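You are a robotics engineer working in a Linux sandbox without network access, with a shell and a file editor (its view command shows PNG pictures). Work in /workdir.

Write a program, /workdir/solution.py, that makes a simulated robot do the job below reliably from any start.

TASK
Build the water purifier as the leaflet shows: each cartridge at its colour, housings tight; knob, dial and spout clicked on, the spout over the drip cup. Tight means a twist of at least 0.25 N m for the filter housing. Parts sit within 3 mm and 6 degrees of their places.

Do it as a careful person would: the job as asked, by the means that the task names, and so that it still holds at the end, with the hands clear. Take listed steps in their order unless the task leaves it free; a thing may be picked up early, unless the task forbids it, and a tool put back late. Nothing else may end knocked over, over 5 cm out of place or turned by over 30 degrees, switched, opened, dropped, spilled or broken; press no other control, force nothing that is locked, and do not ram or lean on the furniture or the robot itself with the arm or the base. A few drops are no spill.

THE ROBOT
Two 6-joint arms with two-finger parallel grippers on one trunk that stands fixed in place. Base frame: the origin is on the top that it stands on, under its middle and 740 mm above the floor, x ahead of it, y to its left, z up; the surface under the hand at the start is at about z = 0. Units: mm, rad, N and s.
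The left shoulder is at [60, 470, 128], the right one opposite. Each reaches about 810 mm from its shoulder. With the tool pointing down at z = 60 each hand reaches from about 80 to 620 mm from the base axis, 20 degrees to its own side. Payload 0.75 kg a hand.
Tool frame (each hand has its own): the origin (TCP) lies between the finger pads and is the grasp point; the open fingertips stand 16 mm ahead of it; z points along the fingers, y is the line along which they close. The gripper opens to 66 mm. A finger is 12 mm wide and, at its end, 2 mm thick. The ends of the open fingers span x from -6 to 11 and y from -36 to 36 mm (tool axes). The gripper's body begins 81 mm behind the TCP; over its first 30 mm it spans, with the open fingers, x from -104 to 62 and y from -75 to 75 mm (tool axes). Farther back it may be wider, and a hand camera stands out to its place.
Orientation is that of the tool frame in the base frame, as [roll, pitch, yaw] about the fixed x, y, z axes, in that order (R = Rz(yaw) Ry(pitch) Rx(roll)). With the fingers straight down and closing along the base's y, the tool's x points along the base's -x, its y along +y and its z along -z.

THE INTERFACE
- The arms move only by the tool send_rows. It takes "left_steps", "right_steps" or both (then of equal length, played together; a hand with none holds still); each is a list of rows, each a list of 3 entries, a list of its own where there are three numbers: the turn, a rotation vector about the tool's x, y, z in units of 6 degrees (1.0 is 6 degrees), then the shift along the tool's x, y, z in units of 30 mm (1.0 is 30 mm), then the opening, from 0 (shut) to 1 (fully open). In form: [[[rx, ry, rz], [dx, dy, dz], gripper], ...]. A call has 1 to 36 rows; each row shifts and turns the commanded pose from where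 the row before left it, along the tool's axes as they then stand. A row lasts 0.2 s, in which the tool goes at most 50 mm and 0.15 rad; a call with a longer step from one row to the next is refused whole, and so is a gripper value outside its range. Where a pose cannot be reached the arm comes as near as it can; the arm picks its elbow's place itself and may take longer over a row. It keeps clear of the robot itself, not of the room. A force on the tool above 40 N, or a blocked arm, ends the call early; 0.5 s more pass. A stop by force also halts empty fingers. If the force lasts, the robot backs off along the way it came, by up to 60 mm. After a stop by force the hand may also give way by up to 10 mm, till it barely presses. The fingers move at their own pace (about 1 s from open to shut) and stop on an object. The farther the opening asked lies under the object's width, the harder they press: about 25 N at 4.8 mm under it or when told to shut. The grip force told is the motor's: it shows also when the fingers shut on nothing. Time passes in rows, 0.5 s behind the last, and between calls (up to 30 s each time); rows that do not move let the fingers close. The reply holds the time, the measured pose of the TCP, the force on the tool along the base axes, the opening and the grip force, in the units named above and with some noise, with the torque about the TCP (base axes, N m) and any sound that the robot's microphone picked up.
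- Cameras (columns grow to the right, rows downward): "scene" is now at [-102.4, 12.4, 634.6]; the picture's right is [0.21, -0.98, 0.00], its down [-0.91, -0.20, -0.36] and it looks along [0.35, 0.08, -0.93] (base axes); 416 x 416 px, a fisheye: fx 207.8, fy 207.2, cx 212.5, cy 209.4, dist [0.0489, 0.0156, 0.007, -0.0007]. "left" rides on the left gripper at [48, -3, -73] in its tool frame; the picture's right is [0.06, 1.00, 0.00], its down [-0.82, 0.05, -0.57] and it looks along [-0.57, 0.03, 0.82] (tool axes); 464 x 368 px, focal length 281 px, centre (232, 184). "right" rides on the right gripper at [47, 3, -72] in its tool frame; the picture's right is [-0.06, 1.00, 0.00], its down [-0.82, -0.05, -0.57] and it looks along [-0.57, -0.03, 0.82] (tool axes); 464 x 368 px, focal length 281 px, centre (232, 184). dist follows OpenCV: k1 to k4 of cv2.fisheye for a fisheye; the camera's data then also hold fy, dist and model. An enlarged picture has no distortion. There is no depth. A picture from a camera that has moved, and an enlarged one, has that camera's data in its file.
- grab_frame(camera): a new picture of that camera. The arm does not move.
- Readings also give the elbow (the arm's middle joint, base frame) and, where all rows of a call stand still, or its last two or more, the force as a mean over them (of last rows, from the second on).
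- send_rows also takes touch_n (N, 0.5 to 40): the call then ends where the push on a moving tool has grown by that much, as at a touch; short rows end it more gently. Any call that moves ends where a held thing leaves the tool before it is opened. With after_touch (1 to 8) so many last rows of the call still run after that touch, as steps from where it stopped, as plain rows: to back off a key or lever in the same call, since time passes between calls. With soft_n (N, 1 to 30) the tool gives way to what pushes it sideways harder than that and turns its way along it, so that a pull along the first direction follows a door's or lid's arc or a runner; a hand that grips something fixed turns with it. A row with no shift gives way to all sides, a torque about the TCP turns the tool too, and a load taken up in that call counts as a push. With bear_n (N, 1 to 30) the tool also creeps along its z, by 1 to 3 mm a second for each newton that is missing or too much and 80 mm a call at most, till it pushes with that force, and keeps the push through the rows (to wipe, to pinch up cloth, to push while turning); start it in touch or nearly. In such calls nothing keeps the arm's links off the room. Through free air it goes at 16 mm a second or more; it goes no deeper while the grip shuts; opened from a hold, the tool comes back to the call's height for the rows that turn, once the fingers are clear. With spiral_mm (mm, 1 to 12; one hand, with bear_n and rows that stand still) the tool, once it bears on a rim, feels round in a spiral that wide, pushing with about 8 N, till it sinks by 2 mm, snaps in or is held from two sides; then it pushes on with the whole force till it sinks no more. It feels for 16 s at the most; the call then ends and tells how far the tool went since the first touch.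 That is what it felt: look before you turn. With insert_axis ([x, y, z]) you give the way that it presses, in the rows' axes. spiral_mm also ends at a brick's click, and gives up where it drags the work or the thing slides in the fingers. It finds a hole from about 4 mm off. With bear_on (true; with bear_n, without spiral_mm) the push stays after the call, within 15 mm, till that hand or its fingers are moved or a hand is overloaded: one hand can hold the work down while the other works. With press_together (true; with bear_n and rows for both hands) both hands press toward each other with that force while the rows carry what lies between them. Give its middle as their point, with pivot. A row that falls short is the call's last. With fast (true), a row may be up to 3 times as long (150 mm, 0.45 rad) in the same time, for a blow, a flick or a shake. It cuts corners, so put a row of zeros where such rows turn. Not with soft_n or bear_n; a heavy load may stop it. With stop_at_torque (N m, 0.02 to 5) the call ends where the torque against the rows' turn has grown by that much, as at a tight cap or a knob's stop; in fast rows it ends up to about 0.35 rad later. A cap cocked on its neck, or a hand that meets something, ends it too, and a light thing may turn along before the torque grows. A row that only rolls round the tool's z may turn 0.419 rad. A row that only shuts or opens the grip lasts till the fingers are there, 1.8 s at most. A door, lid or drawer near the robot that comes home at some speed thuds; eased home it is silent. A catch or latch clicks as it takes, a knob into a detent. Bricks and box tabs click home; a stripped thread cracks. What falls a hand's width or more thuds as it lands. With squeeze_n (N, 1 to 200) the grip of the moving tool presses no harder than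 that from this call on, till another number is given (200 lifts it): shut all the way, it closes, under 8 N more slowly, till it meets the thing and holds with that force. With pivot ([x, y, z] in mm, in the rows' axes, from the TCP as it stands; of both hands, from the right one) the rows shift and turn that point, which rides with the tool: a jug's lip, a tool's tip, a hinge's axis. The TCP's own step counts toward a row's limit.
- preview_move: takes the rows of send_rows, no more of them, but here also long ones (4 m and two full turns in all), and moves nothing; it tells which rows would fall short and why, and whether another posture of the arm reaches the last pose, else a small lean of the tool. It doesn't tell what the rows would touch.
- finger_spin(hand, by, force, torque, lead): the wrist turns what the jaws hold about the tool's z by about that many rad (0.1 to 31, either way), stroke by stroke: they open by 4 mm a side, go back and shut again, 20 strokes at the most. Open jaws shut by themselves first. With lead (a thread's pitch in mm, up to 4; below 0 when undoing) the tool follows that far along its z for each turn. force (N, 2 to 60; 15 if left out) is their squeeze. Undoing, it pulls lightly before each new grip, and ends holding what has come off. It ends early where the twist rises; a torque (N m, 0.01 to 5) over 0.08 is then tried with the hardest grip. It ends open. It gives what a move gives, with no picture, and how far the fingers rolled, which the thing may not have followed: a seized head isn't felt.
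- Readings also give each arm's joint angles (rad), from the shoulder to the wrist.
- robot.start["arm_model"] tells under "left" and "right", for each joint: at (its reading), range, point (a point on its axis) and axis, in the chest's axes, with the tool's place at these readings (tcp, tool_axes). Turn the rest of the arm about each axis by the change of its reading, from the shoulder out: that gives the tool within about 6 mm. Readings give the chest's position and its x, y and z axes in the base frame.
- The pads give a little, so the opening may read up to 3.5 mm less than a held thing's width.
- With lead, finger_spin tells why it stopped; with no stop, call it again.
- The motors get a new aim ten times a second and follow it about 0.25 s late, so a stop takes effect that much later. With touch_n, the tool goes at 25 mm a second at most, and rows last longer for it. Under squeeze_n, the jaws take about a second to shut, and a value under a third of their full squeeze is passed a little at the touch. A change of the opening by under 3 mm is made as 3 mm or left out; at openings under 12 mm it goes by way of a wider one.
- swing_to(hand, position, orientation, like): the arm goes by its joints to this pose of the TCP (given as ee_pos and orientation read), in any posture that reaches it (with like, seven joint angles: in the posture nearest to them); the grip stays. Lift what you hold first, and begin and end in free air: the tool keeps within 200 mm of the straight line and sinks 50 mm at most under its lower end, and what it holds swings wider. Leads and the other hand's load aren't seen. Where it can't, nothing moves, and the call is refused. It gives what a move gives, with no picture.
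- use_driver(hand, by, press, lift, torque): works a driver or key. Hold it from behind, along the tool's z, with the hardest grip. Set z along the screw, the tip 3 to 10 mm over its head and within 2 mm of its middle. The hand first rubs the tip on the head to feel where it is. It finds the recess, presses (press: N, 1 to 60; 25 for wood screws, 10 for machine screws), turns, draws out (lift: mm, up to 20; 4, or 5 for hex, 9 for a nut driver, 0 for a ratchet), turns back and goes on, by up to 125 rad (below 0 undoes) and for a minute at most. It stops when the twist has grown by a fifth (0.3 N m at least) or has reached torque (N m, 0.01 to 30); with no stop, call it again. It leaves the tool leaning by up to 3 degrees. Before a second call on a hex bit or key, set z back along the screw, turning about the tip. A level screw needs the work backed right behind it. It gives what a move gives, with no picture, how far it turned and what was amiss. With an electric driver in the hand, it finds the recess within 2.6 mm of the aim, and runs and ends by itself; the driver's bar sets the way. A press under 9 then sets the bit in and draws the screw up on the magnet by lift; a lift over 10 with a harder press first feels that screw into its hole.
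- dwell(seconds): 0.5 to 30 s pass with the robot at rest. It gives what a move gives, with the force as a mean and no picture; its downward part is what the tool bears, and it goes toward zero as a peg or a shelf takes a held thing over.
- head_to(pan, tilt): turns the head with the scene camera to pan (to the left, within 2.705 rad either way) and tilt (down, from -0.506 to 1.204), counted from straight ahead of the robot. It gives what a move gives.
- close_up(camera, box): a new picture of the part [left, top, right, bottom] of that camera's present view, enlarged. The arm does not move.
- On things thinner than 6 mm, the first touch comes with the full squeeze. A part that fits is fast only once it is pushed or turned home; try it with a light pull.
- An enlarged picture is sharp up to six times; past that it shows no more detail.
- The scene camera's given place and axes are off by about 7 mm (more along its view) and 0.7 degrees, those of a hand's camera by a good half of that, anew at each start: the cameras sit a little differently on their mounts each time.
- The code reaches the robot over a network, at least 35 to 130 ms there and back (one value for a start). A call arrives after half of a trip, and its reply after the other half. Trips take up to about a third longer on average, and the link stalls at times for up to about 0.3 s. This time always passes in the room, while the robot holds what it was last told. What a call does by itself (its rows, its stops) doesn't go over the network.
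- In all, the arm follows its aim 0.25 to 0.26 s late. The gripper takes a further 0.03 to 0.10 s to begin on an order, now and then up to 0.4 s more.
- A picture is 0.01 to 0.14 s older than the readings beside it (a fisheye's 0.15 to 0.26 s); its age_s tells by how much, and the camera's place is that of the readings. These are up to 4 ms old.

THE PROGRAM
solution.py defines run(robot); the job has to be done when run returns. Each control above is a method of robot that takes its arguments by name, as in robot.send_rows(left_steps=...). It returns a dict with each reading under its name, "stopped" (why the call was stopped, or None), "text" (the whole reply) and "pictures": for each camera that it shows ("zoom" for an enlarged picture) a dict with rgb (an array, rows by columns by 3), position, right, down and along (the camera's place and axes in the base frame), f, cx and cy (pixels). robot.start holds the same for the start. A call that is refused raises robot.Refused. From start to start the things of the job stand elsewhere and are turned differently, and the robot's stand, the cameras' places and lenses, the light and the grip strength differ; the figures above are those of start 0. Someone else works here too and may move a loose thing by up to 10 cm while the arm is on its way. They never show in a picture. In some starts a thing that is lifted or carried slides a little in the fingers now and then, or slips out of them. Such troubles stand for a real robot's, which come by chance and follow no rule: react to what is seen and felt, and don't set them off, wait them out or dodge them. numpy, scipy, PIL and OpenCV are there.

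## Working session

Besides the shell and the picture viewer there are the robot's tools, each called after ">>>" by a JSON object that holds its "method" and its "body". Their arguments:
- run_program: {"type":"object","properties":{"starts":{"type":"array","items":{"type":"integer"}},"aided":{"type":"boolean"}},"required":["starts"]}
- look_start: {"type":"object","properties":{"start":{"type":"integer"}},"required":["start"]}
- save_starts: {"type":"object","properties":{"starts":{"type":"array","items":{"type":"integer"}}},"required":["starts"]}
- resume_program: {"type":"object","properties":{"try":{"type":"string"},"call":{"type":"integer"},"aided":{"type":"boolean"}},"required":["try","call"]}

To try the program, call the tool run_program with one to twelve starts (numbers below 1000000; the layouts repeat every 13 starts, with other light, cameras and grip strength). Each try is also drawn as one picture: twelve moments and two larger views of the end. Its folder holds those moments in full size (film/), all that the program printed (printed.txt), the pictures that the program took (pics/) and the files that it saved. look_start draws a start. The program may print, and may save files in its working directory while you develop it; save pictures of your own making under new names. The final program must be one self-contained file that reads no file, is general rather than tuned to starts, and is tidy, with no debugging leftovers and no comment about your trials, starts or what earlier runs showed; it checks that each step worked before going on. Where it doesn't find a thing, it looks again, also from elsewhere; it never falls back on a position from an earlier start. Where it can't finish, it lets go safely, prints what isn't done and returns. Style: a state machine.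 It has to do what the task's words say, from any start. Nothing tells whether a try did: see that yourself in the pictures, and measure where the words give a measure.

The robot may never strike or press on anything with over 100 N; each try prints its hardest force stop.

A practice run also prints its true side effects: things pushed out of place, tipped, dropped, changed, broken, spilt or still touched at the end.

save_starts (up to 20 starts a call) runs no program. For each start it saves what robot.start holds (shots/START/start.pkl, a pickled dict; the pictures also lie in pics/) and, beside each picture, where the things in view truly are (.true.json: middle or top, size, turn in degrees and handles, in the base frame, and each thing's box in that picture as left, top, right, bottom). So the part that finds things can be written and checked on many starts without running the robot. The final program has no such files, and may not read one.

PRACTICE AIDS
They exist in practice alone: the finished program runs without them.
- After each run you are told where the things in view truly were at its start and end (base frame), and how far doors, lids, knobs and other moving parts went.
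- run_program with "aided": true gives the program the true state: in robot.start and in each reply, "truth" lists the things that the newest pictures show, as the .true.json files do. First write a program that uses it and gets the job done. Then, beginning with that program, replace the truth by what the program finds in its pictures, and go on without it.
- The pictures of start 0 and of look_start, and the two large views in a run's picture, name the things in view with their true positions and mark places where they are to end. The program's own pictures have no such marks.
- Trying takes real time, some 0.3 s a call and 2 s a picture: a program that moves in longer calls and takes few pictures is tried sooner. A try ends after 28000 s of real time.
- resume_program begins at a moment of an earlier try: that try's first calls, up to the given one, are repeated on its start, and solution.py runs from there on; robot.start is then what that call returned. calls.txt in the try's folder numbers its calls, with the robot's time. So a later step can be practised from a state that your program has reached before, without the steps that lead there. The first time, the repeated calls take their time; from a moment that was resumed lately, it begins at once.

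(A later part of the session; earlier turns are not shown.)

```bash
cd /workdir/dev; sed -n 470,943p src/80_job.py
```

```text
        scan = Scan(view, self.bench, self.last_survey if self.part.losses and self.part.tries % 5 else None)
        scan.find_base()
        for part in self.bench.parts:
            if part.done and part.kind in (FILTER, DRIP_CUP) and scan.has_left(part):
                part.lose(part.pose)
                raise Trouble(f"the {part.name} has come off its seat")
        scan.find_loose_things()
        show_bench(scan)  #dev
        if self.part.losses:
            return self.search if self.part.pose is None else self.visit
        self.last_survey = view
        return self.plan if self.bench.supply(self.part) else self.search

    def search(self):
        """Looks for a missing part with the hands' cameras, first where it was lost."""
        part, arms = self.part, self.rig.arms
        looks = [(arm, pose[:2, 3], roll, 240) for pose in part.losses[-1:] for arm in arms for roll in (1, -1)]
        looks += [(arm, (x, y * arm.sign), 0, 340) for arm in arms for x, y in SEARCH_SPOTS]
        for arm, spot, roll, distance in looks:
            self.park(but=arm)
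            if self.aim_camera(arm, np.r_[spot, 0], -0.35, roll, distance):
                Scan(arm.look(), self.bench).find_part(part)
                if part.pose is not None:
                    return self.visit
        if not self.bench.supply(part):
            raise Trouble(f"the {part.name} is not to be seen")
        return self.plan

    def visit(self):
        """Brings a hand's camera to a part that has fallen."""
        middle = carry(self.part.pose, self.kind.shape.centre)
        arms = sorted(self.rig.arms, key=lambda arm: np.linalg.norm(arm.shoulder - middle))
        for arm in arms[::-1] if len(self.part.losses) % 4 == 3 else arms:
            self.park(but=arm)
            if self.aim_camera(arm, middle, 0.0, 0.0, 130 + self.kind.shape.size):
                self.move = Move(arm, arm.pose, arm.pose, 0.0)
                return self.review
        return self.plan

    def review(self):
        """Looks how a part lies after a fall or a failed grasp; on a seat it may be where it belongs."""
        self.find_close_by()
        part = self.part
        for twin in self.bench.twins(part) * (not self.kind.clicks):
            seat = self.bench.base @ twin.seat
            if part.pose[2, 2] > 0.95 and np.linalg.norm((part.pose - seat)[:3, 3] * (1, 1, 0.4)) < 7:
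                twin.swap(part)
                self.part, self.bias, twin.losses = twin, np.eye(4), ()
                self.move = Move(self.arm, self.arm.pose, self.arm.pose, 0.0, seat, True)
                return self.inspect
        return self.plan

    def plan(self):
        self.part.tries += 1
        if self.part.tries > MOST_TRIES:
            return self.give_up
        self.move = self.bench.plan(self.part)
        if self.move is None:
            if self.part.pose is not None:  # it may have been mistaken
                self.part.lose(self.part.pose)
            raise Trouble(f"no hand can bring the {self.part.name} to its place")
        if self.last_survey:
            self.last_survey.cover(carry(self.part.pose, surface_points(self.kind.shape)), 4)
        say('PLAN', self.part.name, self.arm.side, 'merit %.2f' % self.move.merit, 'seat' if self.move.final else (self.move.goal[:2, 3], heading(self.move.goal) / DEG), 'leans %.0f %.0f' % (angle_between(self.move.take[:3, 2], -UP) / DEG, angle_between(self.move.put[:3, 2], -UP) / DEG), 'from', self.part.pose[:3, 3], 'truth', versus(self, self.part.pose))  #dev
        return self.approach

    def approach(self):
        self.park(but=self.arm)
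        self.arm.set_jaw(spread_for(self.kind))
        try:
            self.go(self.arm, backed(self.move.take))
        except Trouble:
            self.part.tried += (self.move.take,)
            raise
        return self.locate

    def locate(self):
        """Looks at the part from close by."""
        part, move = self.part, self.move
        grasp = inverse(part.pose) @ move.take
        step = self.find_close_by()
        move.take = part.pose @ grasp
        quality = self.bench.quality(self.arm, part, part.pose, move.take[None])[0]
        if np.linalg.norm(step[3:]) > 14 or np.linalg.norm(step[:3]) > 0.12 or quality < min(move.merit, 0) - 1:
            return self.plan
        return self.grasp

    def grasp(self):
        """Takes the part; a ring that has slipped before is taken deeper."""
        arm = self.arm
        take = backed(self.move.take, -0.8 * min(len(self.part.tried), 2) * (self.kind is SEAL))
        self.part.tried += (take,)
        arm.glide(backed(take, 38))
        arm.settle(backed(take, 38), 2.5)
        arm.glide(take, 25, touch_n=25)
        error = arm.settle(take, 1.0)
        miss = step_between(np.eye(4), inverse(arm.pose) @ take) * (0, 1, 0, 1, 0, 1)
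        self.grip = nudged(np.eye(4), miss) @ inverse(take) @ self.part.pose
        arm.set_jaw(0)
        say('grasp err %.1f' % error, 'opening', arm.opening, 'force', arm.reads('finger_force'), 'shift', step_between(self.part.pose, arm.pose @ self.grip)[3:])  #dev
        self.check_hold()
        return self.retreat if self.holds_by_edges() else self.lift

    def lift(self):
        """Lifts the part. A spout that is loose on its stub is swivelled instead; a clicked one has to come off."""
        entry, held = self.bench.entry(self.part, self.part.pose), self.arm.pose @ self.grip
        fast = entry and self.kind is SWAN_NECK and self.clicked()
        if entry and self.kind is SWAN_NECK and not fast:
            held = straightened(held)
            self.arm.glide(held @ inverse(self.grip), 15)
            if self.is_on_stub(held) and self.is_on_stub(self.move.goal) and self.swivel_path() is not None:
                return self.swivel
        self.arm.glide(shifted(held @ inverse(self.grip), UP * max(entry + HOVER, LIFT)), 40)
        self.check_hold()
        if fast and self.clicked():
            self.move.goal, self.move.final = self.bench.base @ self.part.seat, True
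            return self.release
        if not self.kind.long:
            self.measure_grip()
        return self.bring

    # states: putting it on

    def bring(self):
        """Carries the part over its goal, or over a free spot if the grip will not do for the goal."""
        self.part.losses = self.part.leads = self.part.tried = ()
        self.rig.sounds = []
        self.bias = np.eye(4)
        if not self.bench.adapt(self.move, self.part, self.grip) or not self.goal_in_reach() or self.holds_too_low():
            self.move = self.bench.plan_rest(self.part, self.arm, self.grip)
        spare = min(self.kind.shape.height / 4, 25)  # a tall part may hang lower than it did
        overs = np.array([self.over_goal(max(self.entry + HOVER, LIFT) + spare * share) for share in (1, 0.5, 0)])
        self.go(self.arm, overs[np.argmax(np.r_[self.arm.solve(overs[:2])[1] > 0, True])])
        return self.align

    def align(self):
        self.check_hold()
        if self.entry:
            self.measure_goal()
        if self.measure_grip():
            raise Trouble(f"the {self.part.name} has slid in the fingers")
        if not self.entry:
            return self.set_down
        return {SEAL: self.hook_ring, SWAN_NECK: self.line_up}.get(self.kind, self.insert)

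    def line_up(self):
        """Holds the spout just over its stub, and corrects for what the free hand sees there."""
        for _ in range(3):
            self.centre(self.entry + 8)
            if self.measure_socket() < 3:
                break
        self.park(but=self.arm)
        return self.insert

    def swivel(self):
        """Turns the spout on its stub; before it is clicked on, looks how it is held and corrects for that."""
        for look in (True, False):
            path = self.swivel_path()
            stopped = "out of reach" if path is None else self.arm.follow(path, free=False)
            if stopped:
                raise Trouble(f"the {self.part.name} does not swivel: {stopped}")
            self.check_hold()
            if self.holds_by_edges() or not self.move.final:
                return self.release
            if look:
                self.bias = pose_of(place=(self.arm.pose @ self.grip - self.move.goal)[:3, 3] * (1, 1, 0))
                self.measure_grip()
        return self.click

    def set_down(self):
        self.arm.glide(self.over_goal(8), 40, touch_n=25)
        self.descend(-1.5)
        return self.release

    def hook_ring(self):
        """Dips the ring's free side over the head, draws it against the head and lowers the held side."""
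        arm, tool = self.arm, self.tool_for(self.goal)
        side = unit((carry(tool, PINCH) - self.goal[:3, 3]) * (1, 1, 0))

        def at(height, beyond, tilt=HOOK_TILTS[0]):
            return shifted(tool @ self.grip @ hooked(inverse(self.grip), tilt), UP * height - side * beyond)

        arm.glide(at(28, 4), 30)
        arm.settle(at(28, 4), 1.0, self.grip[:3, 3], upright=0.4)
        dip = arm.solve(at(19, 4))[0]
        corners = [arm.joints, dip, dip, arm.pushing(at(19, 0), 2 * side),
                   arm.pushing(at(SEAL.drop, 0, HOOK_TILTS[1]), 2 * side - 1.5 * UP)]
        arm.follow(np.concatenate([np.linspace(a, b, 6)[1:] for a, b in zip(corners, corners[1:])]), free=False)
        overshoot = self.held_miss() @ side
        say('hook', overshoot, self.held_miss(), arm.reads('contact_force'), 'side', side)  #dev
        arm.ease()
        self.check_hold()
        if overshoot > 4:
            raise Trouble(f"the {self.part.name} has not caught on its head")
        return self.release

    def insert(self):
        """Lowers the part onto its place, and feels for the way where it stands on something."""
        kind = self.kind
        pressed = kind is SWAN_NECK and self.move.final
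        lowest = 4 if pressed else 1.5 if kind.clicks else kind.drop - 1.5
        entered = max(self.entry - 7, lowest)
        self.centre(self.entry + 4)
        if kind is DRIP_GRILLE:  # the fingertips meet the cup's rim, and would wedge if they pressed on it
            self.descend(lowest)
            self.arm.ease()
            return self.release
        self.feel_down(entered, 4.5 if kind is BOWL else 1.5)
        if entered > lowest + 30:
            self.centre(lowest + 9)
        if kind is BOWL or kind.clicks:
            if entered > lowest and self.descend(lowest) > 10:
                raise Trouble(f"the {self.part.name} jams on its way down")
        elif entered > lowest:
            self.feel_down(lowest, 1.5)
        return self.click if pressed else self.release

    def click(self):
        """Pushes the spout home. If the fingers slide instead, it is left on its stub for a new grip."""
        self.push_to_click()
        if not self.clicked():
            self.measure_grip()
            if np.linalg.norm(self.held_miss() * (1, 1, 0.5)) > 6:
                raise Trouble(f"the {self.part.name} has not clicked on")
        return self.release

    def release(self):
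        self.arm.set_jaw(spread_for(self.kind, letting_go=True))
        self.part.pose, self.grip = self.arm.pose @ self.grip, None
        self.back_away()
        return self.inspect

    def inspect(self):
        """Looks whether the part has stayed where it was put. A housing is proved by screwing it on."""
        part, final = self.part, self.move.final
        if not (final and self.kind is BOWL):
            if self.kind is SWAN_NECK and not self.entry:
                fit = self.sight(self.goal, 9, [0], 0.012, expected=True)
            elif self.kind is SWAN_NECK and self.clicked():
                fit = self.sight_clicked_spout()
            elif self.kind is SWAN_NECK:
                fit = self.sight(shifted(self.goal, 3 * UP * final) @ SPOUT_LOOSE, 3, [0], 0.006, expected=True)
            else:
                tilt = 0.11 if self.kind in (SEAL, DRIP_GRILLE) else 0.02
                fit = self.sight(self.goal, 6, np.arange(-4, min(self.entry, 16) + 5, 2), tilt, expected=True)
            part.pose, miss = fit.pose, step_between(self.goal, fit.pose)
            if fit.outline < 0.4 and not (self.kind.clicks and self.clicked()):
                part.lose(self.goal)
                raise Trouble(f"the {part.name} has not stayed where it was put")
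            if not final:
                return self.survey
            if self.kind.clicks:
                amiss = not self.clicked() or self.kind is SWAN_NECK and fit.outline > 0.5 and abs(miss[2]) > ASKEW
            else:
                amiss = np.linalg.norm(miss[3:]) > 4 or np.linalg.norm(miss[:2]) > 5 * DEG
            cocked = np.linalg.norm(miss[3:5]) < 4 and fit.pose[2, 2] > (0.95 if self.kind is SEAL else 0.88)
            if amiss and cocked and self.kind.straddle and self.move.tamps < 3:
                return self.tamp
            if amiss:
                raise Trouble(f"the {part.name} does not sit right")
        part.pose = shifted(self.bench.base @ part.seat, UP * BOWL.drop * (self.kind is BOWL))
        part.home, part.done, part.turned = True, self.kind is not BOWL, 0.0
        return self.choose

    def tamp(self):
        """Pushes a part home with both fingertips: a dial till it clicks, a ring or a grille that is cocked."""
        arm, part, kind = self.arm, self.part, self.kind
        bearings, leans = grid(np.arange(0, 360, 10) * DEG, span(48, 8) * DEG).T
        axes, corners = tool_axes(bearings, leans), PINCH + 5.2 * np.sign(leans)[:, None] * X_AXIS
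        top = np.r_[carry(part.pose, kind.shape.centre)[:2], self.goal[2, 3] + kind.shape.height + 1]
        tools = pose_of(axes, top - (axes @ corners[..., None])[..., 0])
        quality = stance_quality(arm, tools, 28, kind.straddle, self.bench.solids(part))
        quality -= np.abs(leans) + Rotation.from_matrix(axes @ arm.pose[:3, :3].T).magnitude()
        quality += np.abs(axes[:, :2, 1] @ part.pose[:2, 2]) * (25 if kind is DRIP_GRILLE else 5)
        self.move.tamps += 1
        if quality.max() == -np.inf:
            raise Trouble(f"the {part.name} does not sit right")
        down = tools[quality.argmax()]
        arm.set_jaw(kind.straddle)
        self.go(arm, shifted(down, 28 * UP))
        arm.settle(shifted(down, 20 * UP), 0.8, upright=0.3)
        arm.follow(arm.line(down, 20), free=False, touch_n=20)
        say('tamp', arm.pose[:3, 3] - down[:3, 3], arm.opening)  #dev
        if kind.clicks:
            self.push_to_click()
        elif kind is SEAL:
            arm.press([-4 * UP, -7 * UP, -7 * UP])
        else:  # the high side is pressed down, and drawn off the cup's rim
            ways = turn(2, np.array([0, 0, 50, -50, 0]) * DEG) @ unit(part.pose[:3, 2] * (1, 1, 0))
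            arm.press([-3 * UP] + [2.5 * way + 3.5 * (way @ arm.outward) * arm.outward - 4 * UP for way in ways])
        arm.glide(shifted(down, 14 * UP), 40)
        arm.glide(backed(down), 60)
        return self.inspect

    # states: screwing a housing tight

    def seize(self):
        """Brings a hand round the top of a housing that stands on its thread."""
        arm, stroke = self.bench.plan_stroke(self.part)
        say('stroke', arm.side, len(stroke.tools), stroke.tools[0, :3, 3], angle_between(stroke.tools[0, :3, 2], -UP) / DEG, 'door', stroke.door, angle_between(stroke.outside[:3, 2], -UP) / DEG, arm.solve(stroke.outside)[1])  #dev
        self.park(but=arm)
        arm.set_jaw(FULL_OPENING)
        self.go(arm, stroke.outside)
        self.move, self.stroke = Move(arm, stroke.outside, stroke.outside, 0.0), stroke
        inside = arm.forward(self.along_stroke([stroke.door], self.part.turned)[0])
        arm.settle(stroke.outside, 2, upright=0.5, tries=5)
        arm.glide(inside, 25, touch_n=20)
        if arm.pose[2, 3] - inside[2, 3] > 9:
            raise Trouble(f"the fingers have not got round the {self.part.name}")
        arm.settle(inside, 1.5, tries=4)
        if self.part.turned > 2 * THREAD:
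            return self.rethread
        self.swing(stroke.door, 0)
        return self.screw

    def swing(self, start, end):
        """Takes the open fingers round the housing, from one angle of the stroke to another."""
        if abs(end - start) > 0.05:
            angles = np.linspace(start, end, int(abs(end - start) / SPIN_STEP) + 2)
            self.arm.follow(self.along_stroke(angles, self.part.turned))

    def back_out(self):
        """Takes the open hand off the housing."""
        stroke, angles = self.stroke, np.arange(len(self.stroke.tools)) * SPIN_STEP
        gaps = np.abs(self.along_stroke(angles, self.part.turned) - self.arm.joints).max(1)
        self.swing(angles[gaps.argmin()], stroke.door)
        self.stroke = None
        self.arm.glide(stroke.outside, 60)

    def screw(self):
        """One stroke of the wrist; slowly where the end of the thread is near."""
        arm, part = self.arm, self.part
        arm.set_jaw(0)
        if arm.opening < FILTER.width + 5:
            part.lose(part.pose)
        self.check_hold()
        sweep, pace = (len(self.stroke.tools) - 1) * SPIN_STEP, 0.03
        if part.turned < THREAD - 1.9:
            sweep, pace = min(sweep, THREAD - 1.5 - part.turned), 0.14
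        angles = np.linspace(0, sweep, int(sweep / pace) + 2)[1:]
        before = arm.pose
        stopped = arm.follow(self.along_stroke(angles, part.turned + angles), free=False, stop_at_torque=0.15)
        tight = stopped and self.twist()
        swept = (np.arctan2(*before[1::-1, 1]) - np.arctan2(*arm.pose[1::-1, 1]) + 0.3) % (2 * np.pi) - 0.3
        part.turned += swept
        say('screw', stopped, 'turned %.2f' % part.turned, arm.reads('moment'), arm.opening)  #dev
        arm.set_jaw(FULL_OPENING if tight else LOOSE)
        if stopped:
            arm.rest()
        if tight:
            return self.leave_housing
        if part.turned > 2 * THREAD:
            raise Trouble(f"the {part.name} does not take the thread")
        self.swing(swept, 0)
        return self.screw

    def rethread(self):
        """A housing that spins freely has dropped past the start of its thread. Lifts it and sets it on again."""
        arm, down = self.arm, self.arm.pose
        self.part.turned = THREAD
        arm.set_jaw(0)
        self.check_hold()
        arm.glide(shifted(down, (BOWL.drop + 6) * UP), 20, touch_n=20)
        say('rethread up', arm.pose[:3, 3] - down[:3, 3], arm.reads('contact_force'))  #dev
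        arm.follow(arm.line(shifted(down, (BOWL.drop - 4) * UP), 10), free=False, touch_n=20)
        say('rethread down', arm.pose[:3, 3] - down[:3, 3], arm.reads('contact_force'))  #dev
        arm.ease()
        arm.set_jaw(LOOSE)
        self.part.turned = 0.0
        self.swing(self.stroke.door, 0)
        return self.screw

    def twist(self):
        """Turns on in small steps. Returns whether the housing holds against the twist."""
        for step in range(8):
            about = -UP @ self.arm.pose[:3, :3] * 0.02 / (6 * DEG)
            self.arm.send([[about.tolist(), [0, 0, 0], 0.0]] + [[[0, 0, 0], [0, 0, 0], 0.0]] * 3)
            twist = self.arm.reads("moment")[2]
            say('twist', self.arm.reads('moment'), self.arm.joints[5])  #dev
            if twist > TWIST or step > 1 and twist < 0.3:
                break
        return twist > TWIST

    def leave_housing(self):
        part = self.part
        if part.turned < THREAD - 1.2:
            raise Trouble(f"the {part.name} binds before the end of its thread")
        part.pose, part.done = self.bench.base @ part.seat, True
        self.back_out()
        return self.choose

    # states: when something has gone wrong

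    def recover(self, trouble):
        """The state to go on with after a trouble."""
        print(f"setback: {trouble}")
        if self.part is None:
            self.false_starts += 1
            return self.orient if self.false_starts < MOST_STARTS else self.give_up
        self.part.tries += 1
        if self.part.tries > MOST_TRIES:
            return self.give_up
        return self.withdraw if self.grip is not None and self.holds() else self.retreat

    def rise_clear(self):
        """Lifts the held part off whatever it is on."""
        self.arm.rest()
        entry = self.bench.entry(self.part, self.arm.pose @ self.grip)
        if entry:
            self.arm.glide(shifted(self.arm.pose, UP * (entry + HOVER)), 30)

    def withdraw(self):
        """Lifts the part off and tries again, now and then with a new grip. If it does not come off, it is let go."""
        with suppress(Trouble):
            self.rise_clear()
        if self.bench.entry(self.part, self.arm.pose @ self.grip) > min(self.kind.entry / 2, 7):
            return self.retreat
        self.check_hold()
        self.measure_grip()
        if self.part.tries % 3 == 0 and self.kind is not SWAN_NECK:
            self.move = self.bench.plan_rest(self.part, self.arm, self.grip)
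        return self.bring

    def retreat(self):
        """Opens the empty hand and takes it back."""
        missed = self.grip is not None and bool(self.part.tried)
        if self.grip is not None and not missed:
            self.part.lose(self.arm.pose @ self.grip)
        self.grip = None
        if self.move is None:
            return self.choose
        arm = self.arm
        arm.set_jaw(max(arm.opening, FULL_OPENING if self.stroke else spread_for(self.kind, letting_go=True)))
        arm.rest()
        with suppress(Trouble):
            if self.stroke:
                self.back_out()
            elif arm.pose[2, 3] < 180:
                self.back_away()
        if missed:
            return self.review
        self.move = self.stroke = None
        return self.choose

    def give_up(self):
        """Sets down what is held and takes the hands away."""
        try:
            if self.grip is not None and self.holds():
                self.rise_clear()
                self.move = self.bench.plan_rest(self.part, self.arm, self.grip)
                self.go(self.arm, self.over_goal(max(self.entry + HOVER, LIFT)))
                self.set_down()
        except (Trouble, self.rig.robot.Refused) as trouble:
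            print(f"setback: {trouble}")
        with suppress(Trouble, self.rig.robot.Refused):
            self.retreat()
        return self.finish

    def finish(self):
        """Takes the hands clear and tells what is left."""
        with suppress(Trouble, self.rig.robot.Refused):
            self.park()
        left = [part.name for part in (self.bench.parts if self.bench else leaflet_steps()) if not part.done]
        print("not done: " + ", ".join(left) if left else "the purifier is built")


def run(robot):
    job = Job(robot)
    state = job.orient
    while state:
        try:
            state = state()
        except (Trouble, robot.Refused) as trouble:
            state = job.recover(trouble)
```

```bash
cd /workdir/dev; cat t_sp.py; echo ------; cat t_spy.py; echo -----; cat hd7.py; echo ----; cat src/30_vision.py
```

```text
import glob
plain_run=run
def run(robot):
    k=int(os.getcwd().split('start')[-1])
    if robot.start['t']>0:
        job,state=load_state(robot,sorted(glob.glob('/workdir/runs/060_start%d/s*_inspect.pkl'%k))[-1])
        job.part.seat=pose_of(turn(2,-83*DEG),job.part.seat[:3,3]); job.move.goal=job.bench.base@job.part.seat
        return drive(job,'inspect')
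    if not 7000<=k<8000: return plain_run(robot)
    SPY[0]=Spy(robot); job=Job(SPY[0])
    drive(job,'orient',lambda job,name:name=='choose')
    for p in job.bench.parts[:13]:
        p.done=True
        if p.kind in(BOWL,DRIP_CUP): job.bench.fixtures.insert(0,cylinder(27,0,144 if p.kind is BOWL else 51,(job.bench.base@p.seat)[:2,3]))
    spout=job.bench.parts[-1]; true_seat=spout.seat; spout.seat=true_seat@pose_of(turn(2,(8 if k%2 else -8)*DEG))
    plain=Job.inspect
    def inspect(self):
        if self.part is spout and self.clicked() and spout.seat is not true_seat:
            spout.seat=true_seat; self.move.goal=self.bench.base@true_seat
        return plain(self)
    Job.inspect=inspect
    drive(job,'choose')
------
import pickle, time, sys, os, io, traceback
LOG=open('log.txt','w',buffering=1)
TXT=open('texts.txt','w',buffering=1)
SAGF=open('sag.txt','w',buffering=1)
np.set_printoptions(precision=2,suppress=True,linewidth=220)
def say(*a):
    print(*a,file=LOG); print('#',*a,file=TXT)
def note(arm,last,way):
    print(arm.side,arm.jaw,*np.round(np.r_[arm.aim,arm.read_joints,last,way,arm.drift,arm.friction,arm.reads('contact_force')],5),file=SAGF)
class Spy:
    def __init__(s,robot,n=0): s.r=robot; s.n=n; s.start=robot.start; s.Refused=robot.Refused; s.truth=robot.start.get('truth'); s.known={}
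    def __getattr__(s,name):
        fn=getattr(s.r,name)
        def call(**kw):
            try: r=fn(**kw)
            except s.Refused as e:
                say('REFUSED',name,e); raise
            s.n+=1
            if r.get('truth'):
                s.truth=r['truth']
                for t in s.truth:
                    if 'base' in t['name']: s.known['base']=t
            short={k:(len(v) if k.endswith('steps') else np.round(v,2).tolist() if isinstance(v,(list,float)) else v) for k,v in kw.items()}
            text=r['text'] if name not in('grab_frame','close_up') else ''
            keep=[l for l in text.split('\n') if not l.startswith(('left_','right_','chest','head pan','t:'))]
            print(s.n,name,short,r.get('t'),'|'.join(keep),file=TXT)
            if r.get('stopped') or 'heard:' in text or 'out of reach' in text: print('   !',s.n,r.get('stopped'),[l[:150] for l in keep if 'heard' in l or 'out of reach' in l],file=LOG)
            return r
        return call
SPY=[None]
def show(tag,view,items,scale=1.25):
    im=cv2.resize((255*(np.clip(view.rgb,0,255)/255)**.8).astype('u1'),None,fx=scale,fy=scale,interpolation=cv2.INTER_CUBIC)
    for shape,pose in items:
        e=shape.edges(carry(inverse(pose),view.eye)); P=carry(pose,e[:,:3]); u=view.project(P)[0]
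        for a,w,ok in zip(u,e[:,9],view.shows(P)):
            if ok: cv2.circle(im,tuple(((a*scale-.5)*8).astype(int).tolist()),5,(255,0,0) if w>.9 else (0,255,0),-1,cv2.LINE_AA,3)
    cv2.imwrite('v%04d_%s.jpg'%(SPY[0].n,tag),im[...,::-1])
    with open('w%04d_%s.pkl'%(SPY[0].n,tag),'wb') as f: pickle.dump((cv2.imencode('.png',view.rgb.clip(0,255).astype('u1'))[1],view.f,view.centre,view.pose,np.packbits(view.free>.5),SPY[0].truth),f)
def show_bench(scan):
    b=scan.bench
    show('bench',scan.view,[(BASE,b.base)]+list(b.stands.items())+[(p.kind.shape,p.pose) for p in b.parts if p.pose is not None and not p.home],1.0)
    bad=[(p.name,None if p.pose is None else versus(None,p.pose,p,b)) for p in b.parts if not p.home and (p.pose is None or SPY[0].truth and np.linalg.norm(versus(None,p.pose,p,b)[:3])>10)]
    if bad: say('BENCH off',bad)
def _shared():
    d={k:v for k,v in globals().items() if isinstance(v,(Kind,Lathe,SwanNeck,Slab,PurifierBase))}
    d.update({k:globals()[k] for k in 'WHITE PALE GREY BLACK BLUE CLEAR ORANGE WOOD CHROME'.split()}); return d
class _P(pickle.Pickler):
    def persistent_id(s,o):
        if isinstance(o,Spy): return 'robot'
        if isinstance(o,View): return 'view'
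        if isinstance(o,(Kind,Lathe,SwanNeck,Slab,PurifierBase,tuple)):
            for k,v in s.shared.items():
                if v is o: return k
        if isinstance(o,type) and globals().get(o.__name__) is o and o.__module__==Job.__module__: return o.__name__
class _U(pickle.Unpickler):
    def persistent_load(s,k): return SPY[0] if k=='robot' else None if k=='view' else globals()[k]
def save_state(job,state):
    r=job.rig.reading; job.rig.reading={k:v for k,v in r.items() if k not in('pictures','truth')}
    with open('s%04d_%s.pkl'%(SPY[0].n,state),'wb') as f: p=_P(f); p.shared=_shared(); p.dump((job,state,SPY[0].n))
    job.rig.reading=r
def upgrade(job):
    if not hasattr(job,'last_survey'): job.last_survey=None
    for a in job.rig.arms:
        if not hasattr(a,'drift'): a.drift,a.friction=np.zeros(6),FRICTION
def load_state(robot,path):
    SPY[0]=Spy(robot); job,state,n=_U(open(path,'rb')).load(); SPY[0].n=n; job.rig.take(robot.start); upgrade(job); return job,state
def true_pose(t):
    c=np.array(t['centre'],float); yaw=t['yaw']*DEG
    if 'swan' in t['name']:
        R=turn(2,yaw-np.pi/2)@turn(1,t['tilt']*DEG); return pose_of(R,c-R@[31,0,62.5])
    if t['tilt']>45:
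        R=turn(2,yaw)@turn(1,t['tilt']*DEG); return pose_of(R,c-R[:,2]*t['size'][2]/2)
    return pose_of(turn(2,yaw),[*c[:2],t['foot_top_z'][0]])
def true_name(part): return {'spout':'swan-neck spout'}.get(part.name,part.name.rstrip(' 123'))
def versus(job,pose,part=None,bench=None):
    """own estimate of the middle minus the true one (in the calibrated frame), own tilt, true tilt"""
    part=part or job.part; bench=bench or job.bench
    T=[t for t in SPY[0].truth or [] if t['name']==true_name(part)]
    if not T or 'base' not in SPY[0].known: return np.full(5,np.nan)
    fix=bench.base@inverse(true_pose(SPY[0].known['base']))
    mine=carry(pose,[31,0,62.5] if part.kind is SWAN_NECK else part.kind.shape.centre)
    t=min(T,key=lambda t:np.linalg.norm(carry(fix,t['centre'])-mine))
    return np.r_[mine-carry(fix,t['centre']),angle_between(pose[:3,2],UP)/DEG,t['tilt']].round(1)
def truth_of(name):
    T=SPY[0].truth or []; b=SPY[0].known.get('base')
    if not b: return ''
    B=inverse(true_pose(b))
    return ' ; '.join('%s z%s tilt %s yaw %d'%(carry(B,t['centre'])[:2].round(),t['foot_top_z'],t['tilt'],t['yaw']-b['yaw']) for t in T if name==t['name'] and np.all(np.abs(carry(B,t['centre'])[:2])<(170,80)))+' base %s %s'%(b['centre'],b['yaw'])
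def drive(job,state,until=None):
    state=getattr(job,state); t0=time.time()
    while state:
        name=state.__name__
        if name not in('choose','screw','release'): save_state(job,name)
        if until and until(job,name): return
        if os.path.exists('/workdir/dev/STOP'): return
        say('--',SPY[0].n,name,round(job.rig.reading['t']),'real',round(time.time()-t0))
        part=job.part
        try: state=state()
        except (Trouble,SPY[0].Refused) as e:
            say('TROUBLE',name,e); state=job.recover(e)
        except Exception:
            say('CRASH',traceback.format_exc()); raise
        if name in('inspect','leave_housing'): say('TRUTH',part.name,truth_of(true_name(part)))
def run(robot):
    SPY[0]=Spy(robot); job=Job(SPY[0]); k=int(os.getcwd().split('start')[-1])
    if k>=1000: globals()["MOST_TRIES"]=14 if k>=4000 else 7
    if 3000<=k<4000:
        plain=Job.measure_goal
        def off(self):
            plain(self)
            if self.kind is DRIP_GRILLE and self.part.tries<=1: self.bias=shifted(self.bias,2.8*turn(2,k*2.4)[:,0]); say('FORCED',2.8*turn(2,k*2.4)[:,0])
        Job.measure_goal=off
        plain_release=Job.release
        def release(self):
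            if self.kind is DRIP_GRILLE and self.part.tries<=1 and self.entry: self.bias=shifted(self.bias,-2.8*turn(2,k*2.4)[:,0])
            return plain_release(self)
        Job.release=release
    if 4000<=k<6000:
        rnd=np.random.default_rng(k); plain_bring=Job.bring; plain_send=Arm.send; dropped=set(); armed=[False]
        def bring(self):
            armed[0]=self.part.name not in dropped and (k<5000 or rnd.random()<.4); dropped.add(self.part.name)
            try: return plain_bring(self)
            finally: armed[0]=False
        def send(self,rows,**kw):
            if not armed[0] or len(rows)<8: return plain_send(self,rows,**kw)
            armed[0]=False; n=rnd.integers(1,len(rows)-5); jaw=min((self.opening+5)/66,1)
            plain_send(self,rows[:n]+[[a,b,jaw] for a,b,_ in rows[n:n+3]]); plain_send(self,[[[0,0,0],[0,0,0],0.]]); say('FORCED DROP at',self.pose[:3,3]); self.rest()
            return 'the held thing left the tool'
        Job.bring,Arm.send=bring,send
    if 6000<=k<7000:
        plain_bring=Job.bring; plain_plan=Job.plan; stage={}
        def plan(self):
            n=self.part.name
            if self.kind.shape.round and stage.get(n,0) in(0,2):
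                if stage.get(n,0)==2:
                    for lean,roll,d in((0,0,150),(.6,1,200),(.5,-2,170)):
                        if self.aim_camera(self.arm,self.part.pose[:3,3],lean,roll,d): self.sight(self.part.pose,8,[0],.02)
                if stage.get(n,0)==0 or k<6500: self.part.pose=self.part.pose@flipped(self.kind.shape)
                else: self.part.fallen=True
                stage[n]=stage.get(n,0)+1; say('PRETEND',n,stage[n])
            return plain_plan(self)
        def bring(self):
            if stage.get(self.part.name)==1 and self.move.goal[2,2]>.9:
                stage[self.part.name]=2; self.move=self.bench.plan_rest(self.part,self.arm,self.grip)
            return plain_bring(self)
        Job.plan,Job.bring=plan,bring
    if 1000<=k<5000 or 6000<=k<7000:
        drive(job,'orient',lambda job,name:name=='choose')
        for p in job.bench.parts[:13 if k<2000 else 11 if k>=6500 else 9]:
            p.done=True
            if p.kind in(BOWL,DRIP_CUP): job.bench.fixtures.insert(0,cylinder(27,0,144 if p.kind is BOWL else 51,(job.bench.base@p.seat)[:2,3]))
        return drive(job,'choose')
    drive(job,'orient')
-----
from hd6 import *
from hd1 import _U
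import os
def grips():
    for d in sorted(glob.glob('/workdir/runs/05[3-7]_start*')+glob.glob('/workdir/runs/06[0-9]_start*')):
        if not os.path.exists(d+'/log.txt'): continue
        S=sorted(glob.glob(d+'/s*_*.pkl')); num=lambda p:int(os.path.basename(p)[1:5])
        L=open(d+'/log.txt').read()
        m=re.search(r'-- (\d+) plan .*\nPLAN spout [lr]',L)
        if not m: continue
        for w in sorted(glob.glob(d+'/w*_side.pkl')):
            n=num(w)
            if n<int(m[1]): continue
            s=[s for s in S if num(s)<n and s.endswith(('align.pkl','swivel.pkl','click.pkl','retreat.pkl','withdraw.pkl'))]
            if not s or not s[-1].endswith(('align.pkl','swivel.pkl')): continue
            job=_U(open(s[-1],'rb')).load()[0]
            if job.kind is not SWAN_NECK or not job.move.final: continue
            side,_=wview(w); own,truth=wview(w.replace('side','grip'))
            sp=[t for t in truth if 'swan' in t['name']]; b=re.findall(r'TRUTH.* base \[.*\] (-?[\d.]+)',L[:L.find('-- %d '%num(s[-1]))])
            bs=[t['yaw'] for t in truth if 'base' in t['name']] or b[-1:]
            if not sp or not bs or sp[0]['tilt']>12: continue
            yield d[14:]+':%d'%n+s[-1][-10:-4].replace('_',' '),job,side,own,(sp[0]['yaw']-float(bs[0])+180)%360-180
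def present(job,side,own):
    tool=own.pose@inverse(job.arm.mount); pinch=pose_of(place=carry(inverse(job.grip),PINCH))
    views=[side,own] if np.abs(side.pose-own.pose).max()>1 else [own]
    shape=About(SPOUT,pinch[:3,3]); slides=span(24,1.5)
    guesses=tool@nudged(job.grip@pinch,grid([0],span(0.4,0.04),[0],slides,[0],slides))
    fit=seek_shape(views,shape,guesses,[.015,.04,.015,2,.7,2],job.bench.solids(job.part),tool[:3,:3],[tool@job.grip@pinch],0.0)
    return tool,pinch,views,shape,fit
if __name__=='__main__':
  from multiprocessing import Pool
  C=list(grips())
  def one(i):
    name,job,side,own,true=C[i]
    tool,pinch,views,shape,fit=present(job,side,own)
    h=lambda p:(heading(inverse(job.bench.base)@p)/DEG+90-true+180)%360-180
    held=fit.pose if fit.outline>=.45 else tool@job.grip@pinch
    g=nudged(held,grid([0],[0],span(.35,.015),span(1.5,.75),span(1.5,.75),[0]))
    f1=seek_shape(views[::-1],shape,g,[.015,.015,.06,1,1,1],job.bench.solids(job.part))
    f2=seek_shape([own],shape,g,[.015,.015,.06,1,1,1],job.bench.solids(job.part))
    return name,[h(tool@job.grip),h(held),h(f1.pose),h(f2.pose)],[fit.outline,f1.outline,f2.outline,f2.visible],pinch[:3,3],np.sqrt(np.linalg.inv(f2.information+np.diag(1/np.square([.015,.015,.06,1,1,1])))[2,2])/DEG
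  with Pool(2) as p: R=p.map(one,range(len(C)))
  for r in R: print('%-26s'%r[0],np.array(r[1]).round(1),np.array(r[2]),r[3].round(),'sd %.1f'%r[4])
  E=np.array([r[1] for r in R]); print(len(E),E.mean(0),E.std(0),np.abs(E).max(0))
  pickle.dump(R,open('/tmp/hd7.pkl','wb'))
----
# ------------------------------------------------------------------ vision

def look_up(image, pixels):
    """Bilinear samples of an image at pixel positions of any shape."""
    flat = (pixels.reshape(-1, 2) - 0.5).astype(np.float32)
    padded = np.resize(flat, (-(-len(flat) // 1024), 1024, 2)) if len(flat) else np.zeros((1, 1, 2), np.float32)
    values = cv2.remap(image, padded, None, cv2.INTER_LINEAR, borderMode=cv2.BORDER_CONSTANT)
    return values.reshape((-1,) + image.shape[2:])[:len(flat)].reshape(pixels.shape[:-1] + image.shape[2:])


def blurred(image, sigma):
    return cv2.GaussianBlur(image, (0, 0), sigma)


class View:
    """A pinhole picture, the pose of its camera and a mask of the pixels that show the room."""

    def __init__(self, rgb, f, centre, pose, free=None):
        self.rgb = np.asarray(rgb, np.float32)
        self.f, self.centre, self.pose = f, np.array(centre, float), pose
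        self.free = np.ones(self.rgb.shape[:2], np.float32) if free is None else free
        self.free[:3], self.free[-3:], self.free[:, :3], self.free[:, -3:] = 0, 0, 0, 0
        self.cache = {}

    @property
    def eye(self):
        return self.pose[:3, 3]

    def project(self, points):
        c = (points - self.eye) @ self.pose[:3, :3]
        depth = np.maximum(c[..., 2], 1.0)
        return self.centre + self.f * c[..., :2] / depth[..., None], depth

    def rays(self, pixels):
        flat = (pixels - self.centre) / self.f
        return np.concatenate([flat, np.ones_like(flat[..., :1])], -1) @ self.pose[:3, :3].T

    def shows(self, points):
        return look_up(self.free, self.project(points)[0]) > 0.99

    def cover(self, points, margin):
        """Masks the outline of the points out."""
        pixels = np.clip(self.project(points)[0], -2e4, 2e4)
        hull = cv2.convexHull(pixels.astype(np.int32))
        cv2.fillConvexPoly(self.free, hull, 0)
        cv2.polylines(self.free, [hull], True, 0, 2 * int(margin) + 1)
        self.cache = {}

    def slopes(self, sigma):
        """Per pixel: the colour gradient's energy, its doubled direction (two values),
        the brightness gradient (two values), the brightness, and the energy of mere grain."""
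        soft = blurred(self.rgb, sigma)
        gx, gy = (cv2.Sobel(soft, -1, 1 - i, i, scale=1 / 8) for i in (0, 1))
        xx, yy, xy = (gx * gx).mean(2), (gy * gy).mean(2), (gx * gy).mean(2)
        grain = 5 * np.percentile((xx + yy)[self.free > 0][::7], 35) + (0.35 / sigma) ** 2
        return (np.dstack([xx + yy, xx - yy, 2 * xy]) * self.free[..., None],
                np.dstack([gx.mean(2), gy.mean(2), soft.mean(2)]), grain)

    def fine_slopes(self):
        if "fine" not in self.cache:
            self.cache["fine"] = self.slopes(1.0)
        return self.cache["fine"]

    def directions(self, sigma):
        """Per pixel, whatever the contrast: the edge's doubled and its signed direction."""
        if sigma not in self.cache:
            energy, bright, grain = self.slopes(sigma)
            scale = energy[..., :1] + np.float32(grain)
            self.cache[sigma] = np.dstack([energy[..., 1:] / scale,
                                           bright[..., :2] / np.sqrt(scale) * self.free[..., None]])
        return self.cache[sigma]


def in_picture(view, poses, edges):
    """Pixels, depths and unit normals (out of the dark side) of a shape's edges at one or more poses."""
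    relative = inverse(view.pose) @ poses
    axes = np.swapaxes(relative[..., :3, :3], -1, -2).astype(np.float32)
    points = edges[:, :3].astype(np.float32) @ axes + relative[..., None, :3, 3].astype(np.float32)
    depth = np.maximum(points[..., 2:], 1.0)
    flat = points[..., :2] / depth
    along, out = (edges[:, i:i + 3].astype(np.float32) @ axes for i in (3, 6))
    along, out = along[..., :2] - flat * along[..., 2:], out[..., :2] - flat * out[..., 2:]
    normal = unit(np.stack([along[..., 1], -along[..., 0]], -1))
    normal *= np.where((normal * out).sum(-1, keepdims=True) < 0, -1, 1)
    return view.centre + view.f * flat, depth[..., 0], normal


def doubled(normal):
    return np.stack([normal[..., 0] ** 2 - normal[..., 1] ** 2, 2 * normal[..., 0] * normal[..., 1]], -1)


def agreement(view, shape, poses, sigma, count):
    """How well the picture's edges run along the shape's, for many poses at once (at most 1)."""
    poses = poses.copy()
    eyes = np.einsum("nji,nj->ni", poses[:, :3, :3], view.eye - poses[:, :3, 3])
    if shape.round:
        poses[:, :3, :3] = poses[:, :3, :3] @ turn(2, np.arctan2(eyes[:, 1], eyes[:, 0]))
        eyes = np.stack([np.hypot(eyes[:, 0], eyes[:, 1]), 0 * eyes[:, 0], eyes[:, 2]], 1)
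    keys = np.round(unit(eyes) * 5).astype(int) @ (1, 16, 256)
    scores = np.zeros(len(poses))
    for key in np.unique(keys):
        members = np.flatnonzero(keys == key)
        edges = shape.edges(eyes[members].mean(0))
        edges = edges[edges[:, 10] != DARK_LINE]
        shares = np.cumsum(edges[:, 9]) / edges[:, 9].sum()
        edges = edges[np.searchsorted(shares, (np.arange(count) + 0.5) / count)]
        for some in np.array_split(members, 1 + len(members) * count // 50000):
            pixels, _, normal = in_picture(view, poses[some], edges)
            found = look_up(view.directions(sigma), pixels)
            score = (found[..., :2] * doubled(normal)).sum(-1)
            wrong_way = (edges[:, 10] == DARK_INSIDE) & ((found[..., 2:] * normal).sum(-1) < 0)
            scores[some] = np.where(wrong_way, 0, np.maximum(score, -0.2)).mean(1)
    return scores


def promising(view, shape, poses, sigma):
    """The poses that a rough look at the picture does not rule out."""
    if len(poses) <= 3000:
        return poses
    return poses[np.argsort(-agreement(view, shape, poses, sigma, 20))[:max(3000, len(poses) // 25)]]


def best_poses(view, shape, poses, sigma, wanted, apart):
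    """The few poses out of many that agree best with the picture, each unlike the better ones."""
    poses = promising(view, shape, poses, sigma)
    if not len(poses):
        return []
    poses = poses[np.argsort(-agreement(view, shape, poses, sigma, 100))]
    marks = poses[:, :3, 3:] + poses[:, :3, :3] @ np.diag([0.0 if shape.round else 60.0, 0.0, 60.0])
    chosen, left = [], np.ones(len(poses), bool)
    while left.any() and len(chosen) < wanted:
        i = np.argmax(left)
        chosen.append(pose_of(Rotation.from_matrix(poses[i, :3, :3]).as_matrix(), poses[i, :3, 3]))
        left &= np.linalg.norm(marks - marks[i], axis=1).max(1) > apart
    return chosen


@dataclass
class Fit:
    """A shape's pose and how well a picture bears it out."""
    pose: np.ndarray
    found: float = 0.0    # the share of its visible edges that were found there
    outline: float = 0.0  # the same for its outline alone
    worst: float = 0.0    # the same for the direction of edges in which the fewest were found
    visible: float = 0.0  # the share of its edges that is visible
    information: np.ndarray = field(default_factory=lambda: np.zeros((6, 6)))

    @property
    def evenness(self):
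        """1 if edges were found all round; less if they mostly run one way, as along any straight border."""
        return min(self.worst / (0.55 * self.found + 1e-9), 1)


def edge_candidates(view, edges, pixels, normal, reach):
    """For each edge point: the offsets (px) along its normal of the best few edges, and their strengths."""
    energy, bright, grain = view.fine_slopes()
    step = 0.5 if reach < 8 else 1.0
    offsets = span(reach + 1, step)
    line = pixels[:, None] + offsets[:, None] * normal[:, None]
    found, shade = look_up(energy, line), look_up(bright, line)
    aligned = (found[..., 1:] * doubled(normal)[:, None]).sum(-1)
    height = np.sqrt(np.maximum(found[..., 0] + aligned, 0) / 2)
    strength = np.maximum(aligned, 0) / (found[..., 0] + grain)
    rising = (shade[..., :2] * normal[:, None]).sum(-1) > 0
    strength[(edges[:, 10:] == DARK_INSIDE) & ~rising] = 0
    thin = edges[:, 10] == DARK_LINE
    height[thin] = -shade[thin, :, 2]
    k = int(2 / step)
    dip = np.roll(shade[thin, :, 2], k, 1) + np.roll(shade[thin, :, 2], -k, 1) - 2 * shade[thin, :, 2]
    strength[thin] = np.maximum(dip, 0) ** 2 / (dip ** 2 + 16 * grain)
    before, here, after = height[:, :-2], height[:, 1:-1], height[:, 2:]
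    places = offsets[1:-1] + step * 0.5 * (after - before) / np.maximum(2 * here - before - after, 1e-6)
    strength = (strength[:, 1:-1] * ((here > before) & (here >= after))) ** 2
    contrast = np.where(thin[:, None], 1.0, here) * (strength > 0)
    strength *= (contrast / np.maximum(contrast.max(1, keepdims=True), 1e-6)) ** 0.3
    best = np.argsort(-strength, 1)[:, :5]
    strength = np.take_along_axis(strength, best, 1)
    return np.take_along_axis(places, best, 1) * (strength > 0), strength


def fit_shape(views, shape, pose, spread, reach, blockers=(), expected=None, axes=np.eye(3)):
    """Moves a shape till its edges lie on those of the pictures.

    spread: how far it may turn (three angles) and shift (three lengths) from the expected pose,
    about and along the given axes. reach: how far off its edges may be at first, in mm."""
    expected = pose if expected is None else expected
    both = np.kron(np.eye(2), axes)
    prior = both @ np.diag(1 / np.square(spread)) @ both.T
    result = Fit(pose)
    for reach in [reach * 0.55 ** i for i in range(int(np.log(max(reach, 0.6) / 0.6) / 0.6) + 1)] + [0.0]:
        measured, total = [], 0.0
        for view in views:
            edges = shape.edges(carry(inverse(pose), view.eye))
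            total += edges[:, 9].sum()
            edges = edges[view.shows(carry(pose, edges[:, :3]))]
            for solid in blockers:
                edges = edges[~solid.hides(carry(pose, edges[:, :3]), view.eye, 1.5)]
            if len(edges) < 6:
                continue
            pixels, depth, normal = in_picture(view, pose, edges)
            scale = view.f / np.median(depth)
            width = np.clip(reach * scale / 2, max(0.8, 0.15 * scale), 25)
            places, strength = edge_candidates(view, edges, pixels, normal, 2.5 * width)
            measured.append((view, edges, pixels, normal, places, strength, width, np.hypot(1.0, 0.2 * scale)))
        if not measured:
            return Fit(pose)
        for _ in range(4):
            information, pull, found, visible = np.zeros((6, 6)), np.zeros(6), np.zeros(8), np.full(8, 1e-9)
            for view, edges, pixels, normal, places, strength, width, noise in measured:
                points = carry(pose, edges[:, :3])
                now, depth = view.project(points)
                misses = places - ((now - pixels) * normal).sum(1, keepdims=True)
                belief = strength * np.exp(-0.5 * (misses / width) ** 2)
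                sure = belief.sum(1) / (belief.sum(1) + 0.15)
                miss = (belief * misses).sum(1) / (belief.sum(1) + 1e-9)
                lean = -((now - view.centre) * normal).sum(1, keepdims=True)
                slope = np.hstack([normal * view.f, lean]) / depth[:, None] @ view.pose[:3, :3].T
                jacobian = np.hstack([np.cross(points - pose[:3, 3], slope), slope])
                weighted = jacobian.T * (edges[:, 9] * sure / max(noise, width / 2) ** 2)
                information += weighted @ jacobian
                pull += weighted @ miss
                sectors = (normal @ turn(2, np.arange(6) * 30 * DEG)[:, :2, 0].T).T ** 4
                weights = np.vstack([edges[:, 9], edges[:, 9] == 1, edges[:, 9] * sectors])
                found += weights @ np.minimum(belief.max(1) / 0.5, 1)
                visible += weights.sum(1)
            pose = nudged(pose, np.linalg.solve(information + prior, pull + prior @ step_between(pose, expected)))
        shares = found / visible
        result = Fit(pose, *shares[:2], shares[2:].min(), visible[0] / total, information)
    return result


def shows_other_end(view, shape, pose):
    """Whether the end of a marked shape that faces the camera is not the one that the pose would have there."""
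    marked, inner, outer, least = shape.mark
    facing = unit(carry(inverse(pose), view.eye) - shape.centre)[2]
    spokes = turn(2, np.arange(36) * 10 * DEG)[:, None, :, 0] * np.arange(inner, outer, 0.3)[:, None]
    spokes = carry(pose, spokes + UP * shape.height * (facing > 0))
    spokes = spokes[view.shows(spokes).all(1)]
    if abs(facing) < 0.3 or len(spokes) < 12:
        return False
    shades = np.log(look_up(blurred(view.rgb.min(2) + view.rgb.mean(2), 1.5), view.project(spokes)[0]) + 16)
    contrast = np.median(np.abs(shades[:, 6:] - shades[:, :-6]).max(1))
    say('face %.2f contrast %.3f' % (facing, contrast))  #dev
    return (contrast > least) != (facing * marked > 0)


def seek_shape(views, shape, poses, spread, blockers=(), axes=np.eye(3), likely=(), toll=0.0):
    """The fit of a shape near one of many poses; near a likely one unless it fits clearly better elsewhere.
    toll: what a fit loses for each mm and degree that it strays from the likely pose."""

    def merit(fit, bonus):
        strays = [np.linalg.norm(step_between(pose, fit.pose).reshape(2, 3), axis=1) / (DEG, 1) for pose in likely]
        return 0.8 * fit.outline + 0.2 * fit.found + bonus - toll * np.maximum(np.subtract(strays, 3), 0).sum()

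    starts = [(pose, reach, 0.1) for pose in likely for reach in (2.5, 0.8)]
    starts += [(pose, 2.5, 0.0) for pose in best_poses(views[0], shape, poses, 1.0, 10, 2.5)]
    fits = [(fit_shape(views, shape, pose, spread, reach, blockers, axes=axes), bonus) for pose, reach, bonus in starts]
    say('   seek', ' '.join('%.2f' % fit.outline for fit, _ in fits))  #dev
    return max(fits, key=lambda pair: merit(*pair))[0]
```

```bash
cd /workdir/dev; cat hd5.py; echo ------; cat hd6.py; echo; ls /workdir/runs | tail -30; grep -n "SPOUT_LOOSE" src/*.py; sed -n '/def close_look/,/^$/p' src/40_arm.py
```

```text
from hd4 import *
views,_=views_of('/workdir/runs/062_start96/k_headzoom.pkl'); v=views[-1]
print(v.rgb.shape,v.f)
ray=v.rays(np.array([130.,50.])); c=v.eye-ray*v.eye[2]/ray[2]; print(c)
s=6; n=900
px=grid(np.arange(n),np.arange(n)).reshape(n,n,2)
P=np.dstack([c[0]-(px[...,0]-n/2)/s,c[1]-(px[...,1]-n/2)/s,np.zeros((n,n))])
u=v.project(P)[0].astype('f4')
Image.fromarray(cv2.remap(v.rgb,u-.5,None,cv2.INTER_CUBIC).clip(0,255).astype('u1')).save('/tmp/hd5.png')
------
from hd3 import *
from hd1 import _U
def wview(w):
    png,f,c,pose,free,truth=pickle.load(open(w,'rb'))
    rgb=cv2.imdecode(png,1); return View(rgb,f,c,pose,np.unpackbits(free)[:rgb.shape[0]*rgb.shape[1]].reshape(rgb.shape[:2]).astype('f4')),truth
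def true_heading(truth):
    s=[t for t in truth if 'swan' in t['name']]; b=[t for t in truth if 'base' in t['name']]
    return (s[0]['yaw']-b[0]['yaw']+180)%360-180 if s and b else None
def finals(pat='/workdir/runs/06[3-9]_start*'):
    for d in sorted(glob.glob(pat)):
        L=open(d+'/log.txt').read().split('\n')
        for i,l in enumerate(L):
            if l.startswith('outlook'):
                n=int(L[i-1].split()[1]); job=_U(open(d+'/s%04d_inspect.pkl'%n,'rb')).load()[0]
                w=[w for w in sorted(glob.glob(d+'/w*_sight.pkl')) if int(w.split('/w')[-1][:4])>n][0]
                v,truth=wview(w); yield d[14:]+':%d'%n,job,v,true_heading(truth)
if __name__=='__main__':
  E=[]; ims=[]
  for name,job,v,true in finals():
    base=job.bench.base; goal=base@pose_of(turn(2,-90*DEG),job.part.seat[:3,3]); built=job.bench.built()
    sp=span(7,1.0); guesses=nudged(goal,grid([0],[0],span(.42,.02),sp,sp,[0]))
    fit=seek_shape([v],SPOUT,guesses,[.006,.006,.05,2,2,.5],built)
    h=heading(inverse(base)@fit.pose)/DEG+90
    E.append((true,h)); print(name,true,'%.1f'%h,'%.2f'%fit.outline,step_between(goal,fit.pose)[3:],'<<<' if abs(h-true)>2 else '',flush=True)
    if abs(h-true)>2 or len(ims)<2: ims.append(draw(v,[(SPOUT,fit.pose,(255,0,0))],1.0))
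  E=np.array(E,float); print((E[:,1]-E[:,0]).mean(),(E[:,1]-E[:,0]).std())
  ims=(ims+[ims[0]*0]*8)[:8]
  Image.fromarray(np.vstack([np.hstack(ims[:4]),np.hstack(ims[4:])])).save('/tmp/hd6.png')

060_start95
060_start96
060_start97
060_start98
060_start99
061_start101
061_start102
061_start103
061_start104
061_start105
061_start106
061_start107
061_start108
061_start109
061_start110
062_start96
063_start96
064_start96
065_start7000
065_start7001
065_start7002
065_start7003
065_start7004
065_start7005
065_start7006
065_start7007
065_start7008
065_start7009
065_start7010
065_start7011
src/20_shapes.py:279:SPOUT_LOOSE = pose_of(turn(1, 5 * DEG), (-1.5, 0, -0.8))  # how it sags when it is let go on its stub
src/65_scan.py:221:                yield ON_STUB, np.vstack([turned(np.eye(4), 4), turned(shifted(SPOUT_LOOSE, 3 * UP), 4)]), seats
src/80_job.py:296:            upon = upon if self.clicked() else shifted(upon, 3 * UP) @ SPOUT_LOOSE
src/80_job.py:711:                fit = self.sight(shifted(self.goal, 3 * UP * final) @ SPOUT_LOOSE, 3, [0], 0.006, expected=True)
    def close_look(self, middle, size):
        """A wide picture, and an enlarged one of a thing unless it fills the wide one."""
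        zoom = min(0.95 * np.linalg.norm(middle - carry(self.pose, self.mount[:3, 3])) / size, 4)
        return [self.look()] + ([self.look(middle, zoom)] if zoom > 1.3 else [])
```

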